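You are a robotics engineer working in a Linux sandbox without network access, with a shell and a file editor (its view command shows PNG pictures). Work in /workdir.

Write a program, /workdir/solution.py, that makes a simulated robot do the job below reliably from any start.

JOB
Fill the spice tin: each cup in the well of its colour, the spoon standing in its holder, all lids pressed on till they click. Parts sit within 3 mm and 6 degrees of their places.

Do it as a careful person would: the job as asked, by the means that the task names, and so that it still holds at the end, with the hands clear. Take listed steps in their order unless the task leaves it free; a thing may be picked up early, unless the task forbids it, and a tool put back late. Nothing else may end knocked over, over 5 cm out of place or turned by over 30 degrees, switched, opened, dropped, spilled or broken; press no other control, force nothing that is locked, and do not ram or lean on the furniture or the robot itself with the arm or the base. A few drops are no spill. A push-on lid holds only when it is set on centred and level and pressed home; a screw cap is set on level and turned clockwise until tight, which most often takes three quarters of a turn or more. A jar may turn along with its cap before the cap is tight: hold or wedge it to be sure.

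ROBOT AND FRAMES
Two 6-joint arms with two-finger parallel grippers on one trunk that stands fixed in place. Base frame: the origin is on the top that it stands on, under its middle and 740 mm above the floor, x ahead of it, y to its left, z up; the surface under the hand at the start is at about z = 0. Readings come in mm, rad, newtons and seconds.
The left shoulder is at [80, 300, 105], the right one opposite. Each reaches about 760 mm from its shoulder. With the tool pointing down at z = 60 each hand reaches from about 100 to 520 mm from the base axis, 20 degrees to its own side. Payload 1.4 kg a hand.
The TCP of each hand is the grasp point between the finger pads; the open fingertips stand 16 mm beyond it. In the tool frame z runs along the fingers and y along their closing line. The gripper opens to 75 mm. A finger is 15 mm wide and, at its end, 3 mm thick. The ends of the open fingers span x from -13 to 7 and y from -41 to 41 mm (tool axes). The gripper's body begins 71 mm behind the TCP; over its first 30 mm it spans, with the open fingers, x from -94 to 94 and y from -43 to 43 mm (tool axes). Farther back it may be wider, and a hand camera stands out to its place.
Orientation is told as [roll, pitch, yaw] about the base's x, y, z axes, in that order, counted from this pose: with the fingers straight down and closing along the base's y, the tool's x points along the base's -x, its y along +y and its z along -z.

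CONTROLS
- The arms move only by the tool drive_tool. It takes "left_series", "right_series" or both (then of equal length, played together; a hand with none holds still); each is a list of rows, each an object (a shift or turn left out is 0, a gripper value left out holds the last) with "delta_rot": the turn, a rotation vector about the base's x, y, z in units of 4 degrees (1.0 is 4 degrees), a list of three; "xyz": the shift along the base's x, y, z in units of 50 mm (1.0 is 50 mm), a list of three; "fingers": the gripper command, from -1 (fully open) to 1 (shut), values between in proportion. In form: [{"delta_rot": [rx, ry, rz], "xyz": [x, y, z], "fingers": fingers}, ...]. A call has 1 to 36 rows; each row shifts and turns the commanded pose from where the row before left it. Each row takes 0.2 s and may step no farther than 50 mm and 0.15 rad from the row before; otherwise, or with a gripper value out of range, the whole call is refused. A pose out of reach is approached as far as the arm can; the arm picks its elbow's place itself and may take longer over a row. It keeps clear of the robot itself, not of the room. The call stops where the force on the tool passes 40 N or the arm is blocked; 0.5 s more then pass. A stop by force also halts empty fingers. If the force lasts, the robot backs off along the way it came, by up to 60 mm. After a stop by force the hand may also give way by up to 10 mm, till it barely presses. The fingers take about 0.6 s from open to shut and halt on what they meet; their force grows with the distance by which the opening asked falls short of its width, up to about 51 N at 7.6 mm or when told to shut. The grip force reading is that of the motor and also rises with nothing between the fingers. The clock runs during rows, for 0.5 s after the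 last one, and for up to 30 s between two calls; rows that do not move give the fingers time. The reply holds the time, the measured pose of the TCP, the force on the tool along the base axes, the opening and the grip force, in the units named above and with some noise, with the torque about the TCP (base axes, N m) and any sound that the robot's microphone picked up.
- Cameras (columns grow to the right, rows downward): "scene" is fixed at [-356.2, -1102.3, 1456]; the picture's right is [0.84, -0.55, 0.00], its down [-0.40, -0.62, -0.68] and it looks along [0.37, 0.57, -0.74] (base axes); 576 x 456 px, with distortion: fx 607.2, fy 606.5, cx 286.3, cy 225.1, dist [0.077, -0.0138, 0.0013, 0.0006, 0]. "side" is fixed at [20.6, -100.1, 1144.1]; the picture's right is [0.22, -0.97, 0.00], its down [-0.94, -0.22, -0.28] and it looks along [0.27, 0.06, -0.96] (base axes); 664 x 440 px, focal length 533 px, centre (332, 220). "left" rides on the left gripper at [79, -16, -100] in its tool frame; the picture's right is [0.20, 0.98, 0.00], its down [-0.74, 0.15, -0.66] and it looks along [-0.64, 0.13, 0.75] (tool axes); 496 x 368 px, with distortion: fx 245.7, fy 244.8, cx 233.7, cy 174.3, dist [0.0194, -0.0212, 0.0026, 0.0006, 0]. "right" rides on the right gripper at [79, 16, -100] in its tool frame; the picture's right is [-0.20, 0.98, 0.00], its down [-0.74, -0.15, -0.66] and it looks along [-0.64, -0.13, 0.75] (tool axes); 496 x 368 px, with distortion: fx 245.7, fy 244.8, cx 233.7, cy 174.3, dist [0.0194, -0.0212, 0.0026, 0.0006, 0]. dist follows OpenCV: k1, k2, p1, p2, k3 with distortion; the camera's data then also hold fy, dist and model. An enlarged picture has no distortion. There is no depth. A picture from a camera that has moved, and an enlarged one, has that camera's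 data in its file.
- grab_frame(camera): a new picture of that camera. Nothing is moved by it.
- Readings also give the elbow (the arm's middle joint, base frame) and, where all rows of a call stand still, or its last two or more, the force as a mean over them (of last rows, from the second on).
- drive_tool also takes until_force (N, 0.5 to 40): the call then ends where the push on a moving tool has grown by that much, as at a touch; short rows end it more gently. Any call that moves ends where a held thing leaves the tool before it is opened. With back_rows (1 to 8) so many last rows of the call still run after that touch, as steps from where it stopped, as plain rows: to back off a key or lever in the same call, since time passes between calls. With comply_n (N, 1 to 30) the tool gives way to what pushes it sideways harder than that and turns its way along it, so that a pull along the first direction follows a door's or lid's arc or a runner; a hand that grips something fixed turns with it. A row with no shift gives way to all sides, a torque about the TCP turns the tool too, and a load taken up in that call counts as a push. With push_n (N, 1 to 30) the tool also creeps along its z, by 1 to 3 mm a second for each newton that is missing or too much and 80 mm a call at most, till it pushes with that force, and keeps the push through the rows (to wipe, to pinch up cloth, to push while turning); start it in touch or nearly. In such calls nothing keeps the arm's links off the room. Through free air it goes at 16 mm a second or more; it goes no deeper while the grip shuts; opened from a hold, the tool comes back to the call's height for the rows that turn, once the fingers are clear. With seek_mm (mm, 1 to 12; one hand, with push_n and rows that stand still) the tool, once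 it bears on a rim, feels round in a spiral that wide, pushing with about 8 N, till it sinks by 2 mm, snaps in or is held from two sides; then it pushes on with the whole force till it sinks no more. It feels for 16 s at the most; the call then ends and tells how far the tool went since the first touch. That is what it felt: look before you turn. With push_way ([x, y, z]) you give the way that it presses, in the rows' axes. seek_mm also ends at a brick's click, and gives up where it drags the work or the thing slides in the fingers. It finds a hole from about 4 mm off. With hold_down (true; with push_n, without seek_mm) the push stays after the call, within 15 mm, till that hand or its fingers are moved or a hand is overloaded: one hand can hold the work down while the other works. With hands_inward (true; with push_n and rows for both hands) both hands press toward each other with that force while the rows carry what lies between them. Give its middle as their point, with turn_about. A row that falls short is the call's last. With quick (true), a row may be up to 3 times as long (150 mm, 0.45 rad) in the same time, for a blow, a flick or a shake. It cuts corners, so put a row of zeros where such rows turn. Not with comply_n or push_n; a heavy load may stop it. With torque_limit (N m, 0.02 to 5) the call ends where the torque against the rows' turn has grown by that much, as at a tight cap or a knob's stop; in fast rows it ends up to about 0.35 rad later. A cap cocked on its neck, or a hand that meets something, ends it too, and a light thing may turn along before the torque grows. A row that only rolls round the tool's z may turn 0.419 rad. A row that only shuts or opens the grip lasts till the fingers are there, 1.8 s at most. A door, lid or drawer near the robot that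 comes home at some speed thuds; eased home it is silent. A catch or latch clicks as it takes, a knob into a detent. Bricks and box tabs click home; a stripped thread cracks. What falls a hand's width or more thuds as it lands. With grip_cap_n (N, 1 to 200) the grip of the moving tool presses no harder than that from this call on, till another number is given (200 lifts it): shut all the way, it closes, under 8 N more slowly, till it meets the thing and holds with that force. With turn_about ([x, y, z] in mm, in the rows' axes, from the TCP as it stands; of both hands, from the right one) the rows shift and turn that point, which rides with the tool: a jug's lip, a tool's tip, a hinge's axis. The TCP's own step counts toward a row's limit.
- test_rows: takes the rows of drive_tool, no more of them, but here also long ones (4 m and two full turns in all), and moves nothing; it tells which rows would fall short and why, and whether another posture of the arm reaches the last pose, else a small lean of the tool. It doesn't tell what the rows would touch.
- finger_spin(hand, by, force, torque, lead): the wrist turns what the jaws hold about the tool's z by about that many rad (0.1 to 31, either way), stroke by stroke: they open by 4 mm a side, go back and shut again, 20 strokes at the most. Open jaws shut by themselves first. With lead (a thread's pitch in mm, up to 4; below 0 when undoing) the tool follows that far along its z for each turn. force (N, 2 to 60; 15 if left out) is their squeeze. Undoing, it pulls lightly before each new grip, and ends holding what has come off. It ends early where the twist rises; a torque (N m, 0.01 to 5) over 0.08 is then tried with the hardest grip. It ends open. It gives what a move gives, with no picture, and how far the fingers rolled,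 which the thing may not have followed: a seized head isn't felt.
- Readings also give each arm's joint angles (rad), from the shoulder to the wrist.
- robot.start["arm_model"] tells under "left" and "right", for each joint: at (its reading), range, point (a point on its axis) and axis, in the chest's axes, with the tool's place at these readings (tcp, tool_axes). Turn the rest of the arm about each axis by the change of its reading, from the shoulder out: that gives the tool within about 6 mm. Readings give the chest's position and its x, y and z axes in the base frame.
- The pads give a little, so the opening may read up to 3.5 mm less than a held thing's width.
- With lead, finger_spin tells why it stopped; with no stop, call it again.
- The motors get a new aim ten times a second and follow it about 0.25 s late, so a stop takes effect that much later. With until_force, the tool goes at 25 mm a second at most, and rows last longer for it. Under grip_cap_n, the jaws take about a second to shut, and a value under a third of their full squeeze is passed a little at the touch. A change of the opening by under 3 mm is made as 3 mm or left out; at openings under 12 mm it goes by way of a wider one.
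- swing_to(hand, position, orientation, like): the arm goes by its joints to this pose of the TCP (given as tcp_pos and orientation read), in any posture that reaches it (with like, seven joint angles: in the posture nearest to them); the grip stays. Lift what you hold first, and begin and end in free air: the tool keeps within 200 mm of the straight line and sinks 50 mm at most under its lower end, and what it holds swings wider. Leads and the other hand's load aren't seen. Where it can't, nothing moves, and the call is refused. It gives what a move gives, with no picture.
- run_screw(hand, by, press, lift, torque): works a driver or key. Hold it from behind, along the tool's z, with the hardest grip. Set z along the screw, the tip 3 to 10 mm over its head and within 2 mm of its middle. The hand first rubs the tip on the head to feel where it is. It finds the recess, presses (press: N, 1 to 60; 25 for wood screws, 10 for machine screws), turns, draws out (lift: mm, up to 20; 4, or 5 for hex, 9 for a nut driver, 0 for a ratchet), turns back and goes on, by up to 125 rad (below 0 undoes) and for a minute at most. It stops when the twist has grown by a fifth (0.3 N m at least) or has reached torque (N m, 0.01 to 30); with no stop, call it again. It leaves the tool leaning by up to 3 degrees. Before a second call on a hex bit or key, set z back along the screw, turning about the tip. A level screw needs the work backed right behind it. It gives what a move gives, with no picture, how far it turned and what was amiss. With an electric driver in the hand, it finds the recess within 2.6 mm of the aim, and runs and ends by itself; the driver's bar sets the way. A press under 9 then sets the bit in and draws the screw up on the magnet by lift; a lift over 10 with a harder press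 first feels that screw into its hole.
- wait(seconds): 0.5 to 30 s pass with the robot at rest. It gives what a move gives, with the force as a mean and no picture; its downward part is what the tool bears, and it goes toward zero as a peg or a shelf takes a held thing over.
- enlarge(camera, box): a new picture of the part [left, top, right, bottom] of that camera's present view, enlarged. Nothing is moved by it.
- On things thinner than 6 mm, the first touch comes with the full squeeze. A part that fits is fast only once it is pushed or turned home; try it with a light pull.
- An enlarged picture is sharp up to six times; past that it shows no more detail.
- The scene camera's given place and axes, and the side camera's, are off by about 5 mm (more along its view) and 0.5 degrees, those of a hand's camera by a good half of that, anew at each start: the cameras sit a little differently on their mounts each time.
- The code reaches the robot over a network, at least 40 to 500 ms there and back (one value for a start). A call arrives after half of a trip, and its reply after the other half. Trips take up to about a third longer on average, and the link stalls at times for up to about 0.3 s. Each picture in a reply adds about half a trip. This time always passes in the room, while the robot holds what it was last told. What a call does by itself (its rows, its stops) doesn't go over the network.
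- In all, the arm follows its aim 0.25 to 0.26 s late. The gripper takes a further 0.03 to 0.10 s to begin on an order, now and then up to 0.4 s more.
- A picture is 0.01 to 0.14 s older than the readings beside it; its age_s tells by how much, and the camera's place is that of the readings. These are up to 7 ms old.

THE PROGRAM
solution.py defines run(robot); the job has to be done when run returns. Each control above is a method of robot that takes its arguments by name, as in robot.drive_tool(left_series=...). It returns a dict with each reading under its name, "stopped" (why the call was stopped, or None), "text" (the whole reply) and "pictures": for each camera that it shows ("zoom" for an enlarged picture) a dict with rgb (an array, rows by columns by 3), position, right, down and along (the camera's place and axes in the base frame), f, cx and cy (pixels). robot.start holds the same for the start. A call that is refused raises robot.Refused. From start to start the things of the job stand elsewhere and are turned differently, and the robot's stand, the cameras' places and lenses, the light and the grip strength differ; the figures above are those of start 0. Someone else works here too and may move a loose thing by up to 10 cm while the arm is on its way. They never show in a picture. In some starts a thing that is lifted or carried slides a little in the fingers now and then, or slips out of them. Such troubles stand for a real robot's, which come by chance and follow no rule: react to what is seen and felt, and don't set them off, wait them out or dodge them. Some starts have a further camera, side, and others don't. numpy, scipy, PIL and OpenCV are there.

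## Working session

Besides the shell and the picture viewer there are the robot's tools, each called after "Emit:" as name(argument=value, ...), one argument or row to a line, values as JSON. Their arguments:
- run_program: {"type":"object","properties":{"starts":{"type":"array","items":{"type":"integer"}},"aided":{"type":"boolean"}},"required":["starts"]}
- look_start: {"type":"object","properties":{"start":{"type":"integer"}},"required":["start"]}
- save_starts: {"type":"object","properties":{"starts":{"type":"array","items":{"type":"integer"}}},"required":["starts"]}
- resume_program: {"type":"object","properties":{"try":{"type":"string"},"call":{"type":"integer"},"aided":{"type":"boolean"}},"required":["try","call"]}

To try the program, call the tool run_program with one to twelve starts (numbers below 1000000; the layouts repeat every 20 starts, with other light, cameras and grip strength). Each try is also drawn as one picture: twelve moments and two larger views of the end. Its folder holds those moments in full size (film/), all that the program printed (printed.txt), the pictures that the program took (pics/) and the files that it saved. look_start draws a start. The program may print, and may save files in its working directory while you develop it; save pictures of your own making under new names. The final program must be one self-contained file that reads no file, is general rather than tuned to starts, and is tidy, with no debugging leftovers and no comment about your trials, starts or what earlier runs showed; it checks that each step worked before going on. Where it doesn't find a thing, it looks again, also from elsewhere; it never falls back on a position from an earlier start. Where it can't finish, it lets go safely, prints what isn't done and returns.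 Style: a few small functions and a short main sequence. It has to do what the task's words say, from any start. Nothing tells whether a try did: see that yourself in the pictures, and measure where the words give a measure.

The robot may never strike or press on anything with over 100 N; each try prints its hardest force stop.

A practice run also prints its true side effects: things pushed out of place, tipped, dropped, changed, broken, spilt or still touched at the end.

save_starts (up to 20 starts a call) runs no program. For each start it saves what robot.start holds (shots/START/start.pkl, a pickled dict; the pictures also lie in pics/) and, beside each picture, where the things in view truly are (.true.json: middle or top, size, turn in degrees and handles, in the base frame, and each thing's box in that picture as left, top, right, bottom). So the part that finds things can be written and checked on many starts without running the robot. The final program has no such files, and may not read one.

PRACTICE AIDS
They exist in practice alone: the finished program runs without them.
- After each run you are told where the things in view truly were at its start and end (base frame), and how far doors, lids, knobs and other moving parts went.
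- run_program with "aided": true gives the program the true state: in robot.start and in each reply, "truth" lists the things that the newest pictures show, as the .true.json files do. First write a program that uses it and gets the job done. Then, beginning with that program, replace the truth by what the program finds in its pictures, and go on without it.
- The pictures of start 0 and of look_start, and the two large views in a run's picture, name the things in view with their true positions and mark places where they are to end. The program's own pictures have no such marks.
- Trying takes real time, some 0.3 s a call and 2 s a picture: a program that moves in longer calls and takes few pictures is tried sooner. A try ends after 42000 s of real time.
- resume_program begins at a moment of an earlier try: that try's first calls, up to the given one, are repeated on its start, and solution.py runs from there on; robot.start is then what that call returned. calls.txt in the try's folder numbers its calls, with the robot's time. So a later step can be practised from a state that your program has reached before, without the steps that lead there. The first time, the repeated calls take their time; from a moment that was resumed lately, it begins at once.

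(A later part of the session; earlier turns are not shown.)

```bash
cd /workdir && cmp solution.py final_v5.py && echo same && wc -l solution.py && ls src && cat final.sh build.sh
```

```text
same
1552 solution.py
a_base.py
b_arm.py
c_things.py
d_sight.py
e_spot.py
f_scene.py
g_handle.py
h_job.py
m_main.py
z_dev.py
#!/bin/bash
# final build: sources without the dev notes
cd /workdir
cat src/[a-y]*.py | grep -v '^ *note(' | sed 's/ report(/ print(/' | python -c "import sys;print(sys.stdin.read().rstrip())" > ${1:-solution.py}
python -c "import ast;ast.parse(open('${1:-solution.py}').read())" && wc -l ${1:-solution.py}
grep -n -e 'note(' -e 'true(' -e truth ${1:-solution.py}; awk 'length>120{print FNR": "$0}' ${1:-solution.py}
python undefined.py
#!/bin/sh
# build.sh [experiment.py]
cd /workdir && cat src/[a-y]*.py src/z_dev.py "$@" > solution.py && python -c "import ast;ast.parse(open('solution.py').read())" && wc -l solution.py
python undefined.py
```

```bash
cd /workdir && sed -n 1,520p solution.py
```

```text
"""Fill the spice tin: the spoon, the seven cups, their lids, and last the big lid."""
import collections
import copy
import itertools

import cv2
import numpy as np
from scipy.ndimage import gaussian_filter1d
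from scipy.spatial.transform import Rotation

# Lengths are in mm and angles in degrees, except for joint angles and rotation vectors.
UP = np.array([0.0, 0.0, 1.0])
DOWN = np.diag([-1.0, 1.0, -1.0])          # tool axes with the fingers straight down


class Trouble(Exception):
    """A step did not work out."""


# ---------------------------------------------------------------- geometry

def rot(vector):
    return cv2.Rodrigues(np.asarray(vector, float))[0]


def rotvec(matrix):
    return Rotation.from_matrix(matrix).as_rotvec()


def unit(vectors):
    return vectors / (np.linalg.norm(vectors, axis=-1, keepdims=True) + 1e-9)


def heading(degrees):
    angle = np.radians(degrees)
    return np.stack([np.cos(angle), np.sin(angle), 0 * angle], -1)


def bearing(vector):
    return np.degrees(np.arctan2(vector[1], vector[0]))


def wrap(degrees, period=360.0):
    return (degrees + period / 2) % period - period / 2


def apart(a, b):
    return float(np.hypot(a[0] - b[0], a[1] - b[1]))


def at_height(point, z):
    return np.array([point[0], point[1], z], float)


def turned(yaw):
    return rot(UP * np.radians(yaw))


def yaw_of(axes):
    return bearing(axes[:, 1]) - 90


def tool_axes(yaw, lean):
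    """Tool axes: the fingers lean toward `yaw` and close level across it."""
    return turned(yaw) @ rot([0, -np.radians(lean), 0]) @ DOWN


class Body:
    """Something with a pose, which is kept in the frame of its parent."""

    def __init__(self, place, axes=np.eye(3), parent=None):
        self.place, self.axes, self.parent = np.array(place, float), axes, parent

    def pose(self):
        if self.parent is None:
            return self.place, self.axes
        place, axes = self.parent.pose()
        return place + axes @ self.place, axes @ self.axes

    def world(self, points):
        place, axes = self.pose()
        return place + points @ axes.T

    def local(self, points):
        place, axes = self.pose()
        return (points - place) @ axes

    def attach(self, parent):
        """Ride on another parent, or on none, from now on."""
        self.place, self.axes = self.pose()
        self.parent = parent
        if parent is not None:
            self.place, self.axes = parent.local(self.place), parent.pose()[1].T @ self.axes

    def rides_on(self, other):
        return self is other or (self.parent is not None and self.parent.rides_on(other))


# ---------------------------------------------------------------- the arms

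JOINTS = [0, 1, 3, 4, 5, 6]                       # the readings that belong to real joints
PLAY = np.array([7, 18, 18, 13, 11, 11]) / 1000   # rad by which friction holds each joint back
STIFFNESS = np.array([80, 80, 80, 10, 10, 10]) * 1000     # N mm for each rad that a joint lags
FULL_OPEN = 75.0
LEAST_BEND = 0.7                                  # reading of the elbow; the arm is straight at about 0.25


class Chain:
    """Kinematics of one arm."""

    def __init__(self, model, chest):
        self.rest = np.array(model["at"])[JOINTS]
        self.limits = np.array(model["range"])[JOINTS]
        self.points = np.array(model["point"])[JOINTS] + chest
        self.axes = unit(np.array(model["axis"])[JOINTS])
        self.tcp = np.array(model["tcp"]) + chest
        self.tool = Rotation.from_matrix(np.array(model["tool_axes"]).T).as_matrix()
        self.base = self.points[0]

    def forward(self, q):
        """TCP, tool axes and Jacobian (with 200 mm to a rad of turn)."""
        turn, shift, points, axes = np.eye(3), np.zeros(3), [], []
        for point, axis, angle in zip(self.points, self.axes, q - self.rest):
            points.append(turn @ point + shift)
            axes.append(turn @ axis)
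            turn = turn @ rot(axis * angle)
            shift = points[-1] - turn @ point
        tcp, axes = turn @ self.tcp + shift, np.array(axes)
        return tcp, turn @ self.tool, np.vstack([np.cross(axes, tcp - points).T, 200 * axes.T])

    def nearest(self, tcp, axes, q=None, margin=0.0):
        """The joint angles that come nearest to a pose, and whether they reach it."""
        if q is None:
            q = self.rest.copy()
            q[0] = self.axes[0, 2] * np.radians(bearing(tcp - self.base))
        for _ in range(30):
            here, now, jacobian = self.forward(q)
            error = np.r_[tcp - here, 200 * rotvec(axes @ now.T)]
            if np.linalg.norm(error) < 0.02:
                return q, True
            step = np.linalg.solve(jacobian.T @ jacobian + 4 * np.eye(6), jacobian.T @ error)
            q = np.clip(q + step / max(1, 2 * np.abs(step).max()),
                        self.limits[:, 0] + margin, self.limits[:, 1] - margin)
        return q, False


class Arm(Body):
    """One arm. Its pose is that of the TCP: the readings, corrected by what its camera has seen."""

    def __init__(self, robot, side):
        super().__init__(np.zeros(3))
        self.robot, self.side = robot, side
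        self.chain = Chain(robot.start["arm_model"][side], np.array(robot.start["chest position"]))
        self.skew, self.shift = np.eye(3), np.zeros(3)   # true pose against the readings
        self.mount = np.zeros(3)                         # true place of the camera against the given one
        self.gain = np.ones(3, np.float32)               # white balance of the camera
        self.slack = np.zeros(6)                         # command minus joint angle
        self.way, self.lead = np.ones(6), PLAY           # how the joints ran in the last landing
        self.yaw_doubt = 0.05 ** 2                       # variance of the skew about z
        self.tilt_sums = np.eye(8, 9) / 4                # normal equations for the skew about x and y
        self.looked = np.full(6, np.inf)                 # the joint angles at its last look
        self.held, self.grasp = None, None               # what it holds, and how
        self.clicked = False                             # whether a lid has clicked since it last took something
        self.read(robot.start)

    def read(self, reply):
        self.read_tcp = np.array(reply[self.side + "_tcp_pos"])
        self.read_axes = Rotation.from_euler("xyz", reply[self.side + "_orientation"]).as_matrix() @ DOWN
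        self.place, self.axes = self.read_tcp + self.shift, self.skew @ self.read_axes
        self.width = reply[self.side + "_grip_width"]
        self.force = np.array(reply[self.side + "_contact_force"])
        coarse = np.array(reply[self.side + "_joint angles"])[JOINTS]
        here, _, jacobian = self.chain.forward(coarse)
        self.q = coarse + np.linalg.pinv(jacobian[:3]) @ (self.read_tcp - here)

    def moved(self):
        return np.abs(self.q - self.looked).max()

    def tilt_rows(self):
        """How a lean of the arm's base and an offset of each joint would tilt the hand about x and y."""
        return np.c_[np.eye(2), self.chain.forward(self.q)[2][3:5] / 200]

    def foresee(self):
        """Far from the posture of the last look, expect the height as read and the tilt that all looks suggest."""
        usual = self.tilt_rows() @ np.linalg.solve(self.tilt_sums[:, :8], self.tilt_sums[:, 8])
        part = 1 - np.exp(-2 * self.moved())
        self.axes = rot(part * np.r_[usual - rotvec(self.skew)[:2], 0]) @ self.axes
        self.place = self.place - part * self.shift * UP

    def learn(self, weight):
        """Keep what a fit has changed in the pose as the correction of the readings."""
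        self.skew, self.shift = self.axes @ self.read_axes.T, self.place - self.read_tcp
        if self.moved() > 0.15:
            self.tilt_sums += weight * self.tilt_rows().T @ np.c_[self.tilt_rows(), rotvec(self.skew)[:2]]
        self.looked = self.q

    def adjust(self, shift):
        """Take the hand to be elsewhere than was thought."""
        self.place, self.shift = self.place + shift, self.shift + shift

    def nearest(self, tcp, axes, near=None, margin=0.0):
        return self.chain.nearest(tcp - self.shift, self.skew.T @ axes, near, margin)

    def reaches(self, tcp, axes):
        """Whether the pose can be had clear of the joints' limits, and with the elbow bent enough to steer finely."""
        q, reached = self.nearest(tcp, axes, margin=0.07)
        return reached and q[2] > LEAST_BEND

    def solve(self, tcp, axes, near=None):
        q, reached = self.nearest(tcp, axes, near)
        if not reached:
            raise Trouble(f"the {self.side} hand cannot reach {np.round(tcp)}")
        return q

    def drive(self, commands, opening=None, rest=0, **options):
        """Play joint commands as rows, and keep track of the slack in each joint."""
        command = self.q + self.slack
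        last, rows = self.chain.forward(command), []
        for command in commands:
            pose = self.chain.forward(command)
            shift, turn = pose[0] - last[0], rotvec(pose[1] @ last[1].T)
            parts = int(max(np.linalg.norm(shift) / 48, np.linalg.norm(turn) / 0.145)) + 1
            rows += [{"xyz": list(shift / 50 / parts), "delta_rot": list(np.degrees(turn) / 4 / parts)}] * parts
            last = pose
        rows += [{"xyz": [0, 0, 0]}] * rest
        if opening is not None:
            rows = [dict(row, fingers=float(np.clip(1 - 2 * opening / FULL_OPEN, -1, 1))) for row in rows]
        for first in range(0, len(rows), 36):
            try:
                reply = self.robot.drive_tool(**{self.side + "_series": rows[first:first + 36]}, **options)
            except self.robot.Refused as refusal:
                raise Trouble(str(refusal)) from refusal
            self.read(reply)
            self.clicked |= "snap" in str(reply.get("heard"))
            if reply["stopped"]:
                self.slack = np.zeros(6)
                raise Trouble(reply["stopped"])
        self.slack = command - self.q
        if "out of reach" in reply["text"]:          # the command has stayed where the arm could get to
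            self.slack = np.clip(self.slack, -PLAY, PLAY)

    def follow(self, path, **options):
        """Go through joint postures, leading each joint by its friction."""
        commands, last, lead, before = [], self.q, self.slack.copy(), self.q
        for q in path:
            moves = np.abs(q - last) > 0.001
            lead = np.where(moves, np.sign(q - last) * PLAY, lead)
            last = np.where(moves, q, last)
            commands.append(last + lead)
        self.drive(commands, rest=2, **options)
        slid = (np.abs(self.q - before) > 0.01) & (np.abs(self.q - path[-1]) < 0.05)
        self.slack += np.where(slid, 0.3 * (lead - self.slack), 0)

    def swing(self, tcp, axes, **options):
        """Move to a pose in free air, on a straight line as far as the arm's reach allows."""
        goal, path, ends = self.solve(tcp, axes), [self.q], []
        for place, own in ((self.place, self.axes), (tcp, axes)):
            ends.append((wrap(yaw_of(own) - bearing(place - self.chain.base)), turned(-yaw_of(own)) @ own))
        (twist, lean), (last_twist, last_lean) = ends
        count = int(max(np.linalg.norm(tcp - self.place) / 30, np.abs(goal - self.q).max() / 0.1)) + 2
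        for step in range(1, count):
            part = step / count
            place = self.place + part * (tcp - self.place)
            yaw = bearing(place - self.chain.base) + twist + part * (last_twist - twist)
            q, reached = self.nearest(place, turned(yaw) @ rot(part * rotvec(last_lean @ lean.T)) @ lean, path[-1])
            path.append(q if reached else path[-1] + (goal - path[-1]) / (count - step + 1))
        self.follow(path[1:] + [goal], **options)

    def plumb_line(self, tcp, axes, heights):
        """The postures at these heights over a pose, and which joints have a way to run between them."""
        path = np.array([self.nearest(tcp + UP * height, axes, self.q)[0] for height in heights])
        return path, np.abs(path[-1] - path[0]) > 0.0004 * min(abs(heights[-1] - heights[0]), 30)

    def lift(self, height, **options):
        """Go straight up, or down. Joints with hardly any way are left alone, as they would jump."""
        path, runs = self.plumb_line(self.place, self.axes, np.linspace(0, height, int(abs(height) / 9) + 2))
        way = np.sign(path[-1] - path[0])
        lead = np.where(self.slack * way > 0, way * np.minimum(self.slack * way, 2.5 * PLAY), way * PLAY)
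        self.drive([np.where(runs, q + lead, self.q + self.slack) for q in path[1:]], rest=1, **options)

    def land(self, tcp, axes, rise):
        """Come straight down on a pose from `rise` above it. Up there, joints with hardly any way take a run-up."""
        goal = self.solve(tcp, axes, self.q)
        path, runs = self.plumb_line(tcp, axes, np.linspace(rise, 0, int(rise / 9) + 2))
        way = np.where(runs, np.sign(goal - path[0]), 1)
        lead = np.where(way == self.way, self.lead, way * PLAY)
        stays, now = ~runs & (np.abs(goal - self.q) < 0.0012), self.q + self.slack
        if tcp[2] + rise > self.place[2] + 5:
            self.lift(tcp[2] + rise - self.place[2])
        top = np.where(runs, path[0] - way * PLAY, now)
        run_up = [goal - PLAY - 0.03] * 2 + [goal + lead - back for back in (0.02, 0.01, 0, 0)]
        self.drive([np.where(runs | stays, top, q) for q in run_up]
                   + [np.where(stays, now, np.where(runs, q, goal) + lead) for q in path], rest=1)
        if np.linalg.norm(self.place - tcp) > 25:
            raise Trouble(f"the {self.side} hand does not get to {np.round(tcp)}")
        wanted = lead + 0.4 * np.where(stays, 0, self.slack - lead)
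        self.way, self.lead = way, way * np.clip(way * wanted, PLAY / 4, 2 * PLAY)
        self.slack += self.lead - wanted            # what friction cannot explain is a drift of the command

    def settle(self, tcp, axes, rise, within):
        """Land again and again, till the readings show the TCP close to its goal."""
        for attempt in range(5):
            self.land(tcp, axes, rise)
            if apart(self.place, tcp) < within * (1 + attempt / 4) and abs(self.place[2] - tcp[2]) < 2.5:
                return

    def press(self, forces):
        """Press straight down, harder and harder, till something clicks."""
        before = self.q + self.slack
        give = -self.chain.forward(self.q)[2][2] / STIFFNESS
        for force in forces:
            self.drive([before + give * (force - 3), before + give * force], rest=2)
            if self.clicked:
                break
        self.drive([before + give * force / 2, before])

    def grip(self, opening, **options):
        self.drive([], opening=opening, rest=4, **options)


# ---------------------------------------------------------------- the things

# A shape has its origin in the middle of its foot. Rings are round edges: (x, y, z, radius, side), where side
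# is 0 for all round, 1 for the near side alone and -1 for the far side. Tubes are its bulk: (x, y, bottom, top,
# inner radius, outer radius). Posts are tubes whose sides show.
Shape = collections.namedtuple("Shape", "rings tubes posts radius height grip")
# The height and the width at which a thing is pinched; the points (x, z in the tool frame) that may pinch it; the
# height at which its foot travels, above all that it passes over even as the arm sags; and how far ahead of its
# seat it is aimed, since the soft wrist lets it slide off one side of a rim more readily than off the other.
Grip = collections.namedtuple("Grip", "height width pads carry ahead")
TRAY = 4.0
WELLS = {"turmeric": np.zeros(3), "urad": 61.3 * heading(-30), "mustard": 61.3 * heading(30),
         "chilli": 61.3 * heading(-90), "cumin": 61.3 * heading(-150), "fennel": 61.3 * heading(90),
         "masoor": 61.3 * heading(150)}          # in the order of the instruction sheet
HOLDER = np.array([82.2, 0.0, 29.3])              # the mouth of the spoon's holder
TIN = Shape([(x, y, 11.7, 25.7, 0) for x, y, _ in WELLS.values()]
            + [(0, 0, 50, 96, 0), (0, 0, 50, 95, 0), (82.2, 0, 28.6, 3.25, 0), (82.2, 0, 29, 5.5, -1)],
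            [(0, 0, 0, 50, 95, 96)], [(82.2, 0, 12, 28.5, 0, 5.8)], 96, 50, None)
CUP = Shape([(0, 0, 42, 28, 0), (0, 0, 42, 26.5, 0)], [(0, 0, 0, 42, 0, 28)], [], 28, 42,
            Grip(38.5, 56, [(-1, 10), (-3.5, 10), (-5.5, 10), (1.5, 10)], 78, 0))
LID = Shape([(0, 0, 6, 29, 0), (0, 0, 3.6, 25.3, 0), (0, 0, 6.8, 4.6, 1), (0, 0, 23.5, 5.65, -1)], [],
            [(0, 0, 11, 22.5, 0, 6)], 29, 24, Grip(17, 12, [(1, 10)], 80, 0.7))
BIG_LID = Shape([(0, 0, 30.4, 85.2, 0), (0, 0, 28, 95.3, -1), (0, 0, 12.3, 96.2, 1), (0, 0, 9.5, 98.2, 1),
                 (0, 0, 31.4, 11.1, 1), (0, 0, 51.5, 12.2, -1)], [(0, 0, 0, 28, 88, 95.3)],
                [(0, 0, 35, 50.5, 0, 12.6)], 100, 52, Grip(43, 25, [(1, 10)], 98, 0))
SPOON = Shape([(0, 0, 0, 2.5, 1)], [(0, 0, 36, 51, 0, 2)], [(0, 0, 0, 32, 0, 2.5)], 8, 53,
              Grip(43, 6, [(-2, 7)], 72, -0.7))
HANDLE = SPOON._replace(rings=[(0, 0, 0, 2, 1)], tubes=[], posts=[(0, 0, 0.6, 25, 0, 2.5)])
SPOON_IN_STAND = SPOON._replace(rings=[(0, 0, 0, 6.8, 1), (0, 0, 15.9, 3.76, 0), (0, 0, 15.9, 6.8, -1)],
                                posts=[(0, 0, 0, 15.5, 0, 6.8), (0, 0, 16, 32, 0, 2.5)])
BOWL, BOWL_SIZE = np.array([-2.1, 0, 42.9]), np.array([4.7, 7.5, 10.1])    # half an ellipsoid, hollow toward -x
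FINGER = np.array([[-39.4, 1, -26.1], [-5.7, 0, 15.9], [6.7, 0, 16], [7.2, 2.7, 17.1], [7.3, 7.7, -11],
                   [7.3, 19.6, -39.4]])           # outline from the camera's side; y counts from the pad


def both_fingers(points, opening):
    return [(points + [0, opening / 2, 0]) * [1, side, 1] for side in (1, -1)]


def stroke(start, end, count):
    """Points along a straight edge, and its direction at each."""
    parts = (np.arange(count)[:, None] + 0.7) / (count + 0.4)
    return start + parts * (end - start), np.tile(unit(end - start), (count, 1))


class Thing(Body):
    def __init__(self, name, shape, place, axes=np.eye(3), parent=None, light=0.0):
        super().__init__(place, axes, parent)
        self.name, self.shape, self.grip = name, shape, shape and shape.grip
        self.light = light       # of a cup: its brightness in the view that gave it its name
        self.proof = 0.0         # how much of it has matched, summed over all views
        self.seated = False      # whether it has been seen to sit right in the tin

    def corners(self, margin):
        """Points all round its foot and its top."""
        circle = (self.shape.radius + margin) * heading(np.arange(0, 360, 30))
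        return self.world(np.vstack([circle, circle + UP * self.shape.height]))

    def overlaps(self, other):
        """Whether the two stand where both cannot."""
        mine, theirs = self.pose()[0], other.pose()[0]
        return abs(mine[2] - theirs[2]) < 20 and apart(mine, theirs) < self.shape.radius + other.shape.radius - 12

    def gap(self, points):
        """How near the points come to it, or to the room under it."""
        points, gaps = self.local(points), []
        for x, y, _, top, inner, outer in self.shape.tubes + self.shape.posts:
            reach = np.linalg.norm(points[:, :2] - [x, y], axis=1)
            aside, above = np.maximum(inner - reach, reach - outer), points[:, 2] - top
            gaps.append(np.where((aside > 0) & (above > 0), np.hypot(aside, above), np.maximum(aside, above)).min())
        return min(gaps)

    def edges(self, eye):
        """Points and directions of the edges that may show from `eye`; all in the thing's frame."""
        found = []
        for x, y, z, radius, side in self.shape.rings:
            angles = np.linspace(-180, 180, int(12 * np.sqrt(radius)), endpoint=False)
            angles = angles[side * heading(angles)[:, 0] >= 0.45 * abs(side)] + bearing(eye - [x, y, 0])
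            found.append(([x, y, z] + radius * heading(angles), heading(angles + 90)))
        for x, y, bottom, top, _, radius in self.shape.posts:
            for side in radius * heading(bearing(eye - [x, y, 0]) + np.array([-90, 90])):
                found.append(stroke(side + [x, y, bottom], side + [x, y, top], int((top - bottom) / 2) + 1))
        return [np.vstack(part) for part in zip(*found)]

    def hides(self, points, eye, margin):
        """Which points it hides from `eye`, if it were thicker by `margin`."""
        points, eye = self.local(points), self.local(eye)
        hidden, rays = np.zeros(len(points), bool), eye - points
        for x, y, bottom, top, inner, outer in self.shape.tubes + self.shape.posts:
            ends = (np.array([[bottom - margin], [top + margin]]) - points[:, 2]) / (rays[:, 2] + 1e-6)
            first, last = np.sort(np.clip(ends, 0, 1), axis=0)
            start, way = points[:, :2] - [x, y], rays[:, :2]
            closest = np.clip(-(start * way).sum(1) / (way * way).sum(1), first, last)
            reach = np.linalg.norm(start + np.array([closest, first, last])[..., None] * way, axis=2)
            hidden |= (last > first) & (reach[0] < outer + margin) & (reach.max(0) > inner + margin)
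        return hidden


class Spoon(Thing):
    def edges(self, eye):
        """Those of its handle, the rim of its bowl, and the outline of the bowl's back."""
        found, circle = [super().edges(eye)], heading(np.arange(0, 360, 12))[:, :2]
        for facing in (np.array([1, 0, 0]), unit((eye - BOWL) / BOWL_SIZE)):
            across = unit(np.cross(facing, UP))
            points = circle @ [across, np.cross(across, facing)]
            points = points[(points[:, 0] >= 0) & (points[:, 2] > -0.9)]
            found.append((BOWL + points * BOWL_SIZE, unit(np.cross(facing, points) * BOWL_SIZE)))
        return [np.vstack(part) for part in zip(*found)]


class Fingers(Thing):
    def __init__(self, arm):
        super().__init__("fingers", None, np.zeros(3), parent=arm)

    def edges(self, eye):
        found = [stroke(start, end, count) for outline in both_fingers(FINGER, self.parent.width)
                 for start, end, count in zip(outline, outline[1:], (12, 3, 2, 8, 10))]
        return [np.vstack(part) for part in zip(*found)]


# ---------------------------------------------------------------- pictures

class View(Body):
    """A picture from a hand's camera. It is good for as long as that hand stands still."""

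    def __init__(self, arm, picture):
        axes = Rotation.from_matrix(np.array([picture[key] for key in ("right", "down", "along")]).T).as_matrix()
        super().__init__((picture["position"] - arm.read_tcp) @ arm.read_axes + arm.mount,
                         arm.read_axes.T @ axes, arm)
        self.focal = np.array([picture["f"], picture.get("fy", picture["f"])])
        self.centre = np.array([picture["cx"], picture["cy"]]) - 0.5
        self.rgb = np.minimum(picture["rgb"] * arm.gain / 255, 1)
        self.size = self.rgb.shape[1::-1]
        if "dist" in picture:
            lens = np.vstack([np.c_[np.diag(self.focal), self.centre], UP])
            maps = cv2.initUndistortRectifyMap(lens, np.array(picture["dist"]), None, lens, self.size, cv2.CV_32F)
            self.rgb = np.clip(cv2.remap(self.rgb, *maps, cv2.INTER_CUBIC, borderMode=cv2.BORDER_REPLICATE), 0, 1)
        self.lab = cv2.cvtColor(self.rgb, cv2.COLOR_RGB2Lab)
        self.free = self.past_hand()

    def past_hand(self):
        """Mask of the pixels that the camera's own gripper does not cover."""
        free = np.ones(self.size[::-1], np.uint8)
        finger = np.vstack([FINGER, [[7, 0, -62], [7, 30, -62], [-60, 0, -50]]])
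        palm = np.array([[-60, -150, -38], [-60, 150, -38], [0, 150, -90], [0, -150, -90]])
        for part in both_fingers(finger, self.parent.width) + [palm]:
            cv2.fillConvexPoly(free, cv2.convexHull(self.pixels(self.parent.world(part)).astype(np.int32)), 0)
        rim = 2 * int(self.focal[0] / 130) + 3
        return cv2.erode(free, np.ones((rim, rim)), borderValue=0).astype(np.float32)

    def pixels(self, points):
        local = self.local(points)
        return local[..., :2] / np.maximum(local[..., 2:], 1) * self.focal + self.centre

    def shows(self, points):
        return sample(self.free, self.pixels(points)[None])[0] > 0.9


def sample(image, pixels):
    return cv2.remap(image, pixels.astype(np.float32), None, cv2.INTER_LINEAR)


def open_edges(view, thing, things):
    """The thing's edges that nothing hides in the view."""
    eye, axes = view.pose()[0], thing.pose()[1]
    points, ways = thing.edges(thing.local(eye))
    points = thing.world(points)
    seen = view.shows(points)
    for other in things:
        seen &= ~other.hides(points, eye, -0.4 if other is thing else 0.8)
    return points[seen], ways[seen] @ axes.T


def edge_errors(view, points, ways, blur):
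    """How far the picture's edges lie beside these, how sure that is, and which way that is measured."""
    across = unit(np.cross(ways, points - view.pose()[0]))
    spots = view.pixels(points)
    along = unit(view.pixels(points + 0.1 * ways) - spots)
    normal = along[:, ::-1] * [1, -1]
    scale = ((view.pixels(points + 0.1 * across) - spots) * normal).sum(1) / 0.1      # pixels to a mm
    spread = np.maximum(blur * np.abs(scale), 0.6)[:, None]
    steps = np.arange(-(3 * spread.max() + 2).round(), 3 * spread.max() + 2, 0.5)
    lines = spots[:, None] + steps[:, None] * normal[:, None]
    colours = sum(sample(view.lab, lines + k * along[:, None]) for k in (-1, 0, 1)) / 3
    slope = 2 * np.linalg.norm(gaussian_filter1d(colours, 1.2, axis=1, order=1), axis=2)
    left, middle, right = slope[:, :-2], slope[:, 1:-1], slope[:, 2:]
    peak = (middle > left) & (middle >= right) & (sample(view.free, lines[:, 1:-1]) > 0.9)
    where = steps[1:-1] + 0.25 * np.clip((left - right) / np.minimum(left + right - 2 * middle, -1e-6), -1, 1)
    weight = peak * middle ** 2 / (middle ** 2 + 9) * np.exp(-0.5 * (where / spread) ** 2)
    total = weight.sum(1)
    return (weight * where).sum(1) / (total + 1e-9) / scale, total / (total + 0.15), across


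def fit(views, things, freedom, screens=(), blurs=(3, 2.2, 1.6, 1.2, 0.9, 0.7, 0.5, 0.4, 0.4)):
    """Move bodies till the things' edges match the views; tell for each thing how much of it and its load matches.

    `freedom` gives, for each body that may move, how unsure its turn and its place are."""
    sure = np.concatenate([1 / (np.r_[np.radians(turn), shift] + 1e-5) ** 2 for turn, shift in freedom.values()])
    moved, support = np.zeros(len(sure)), {}
    for blur in blurs:
```

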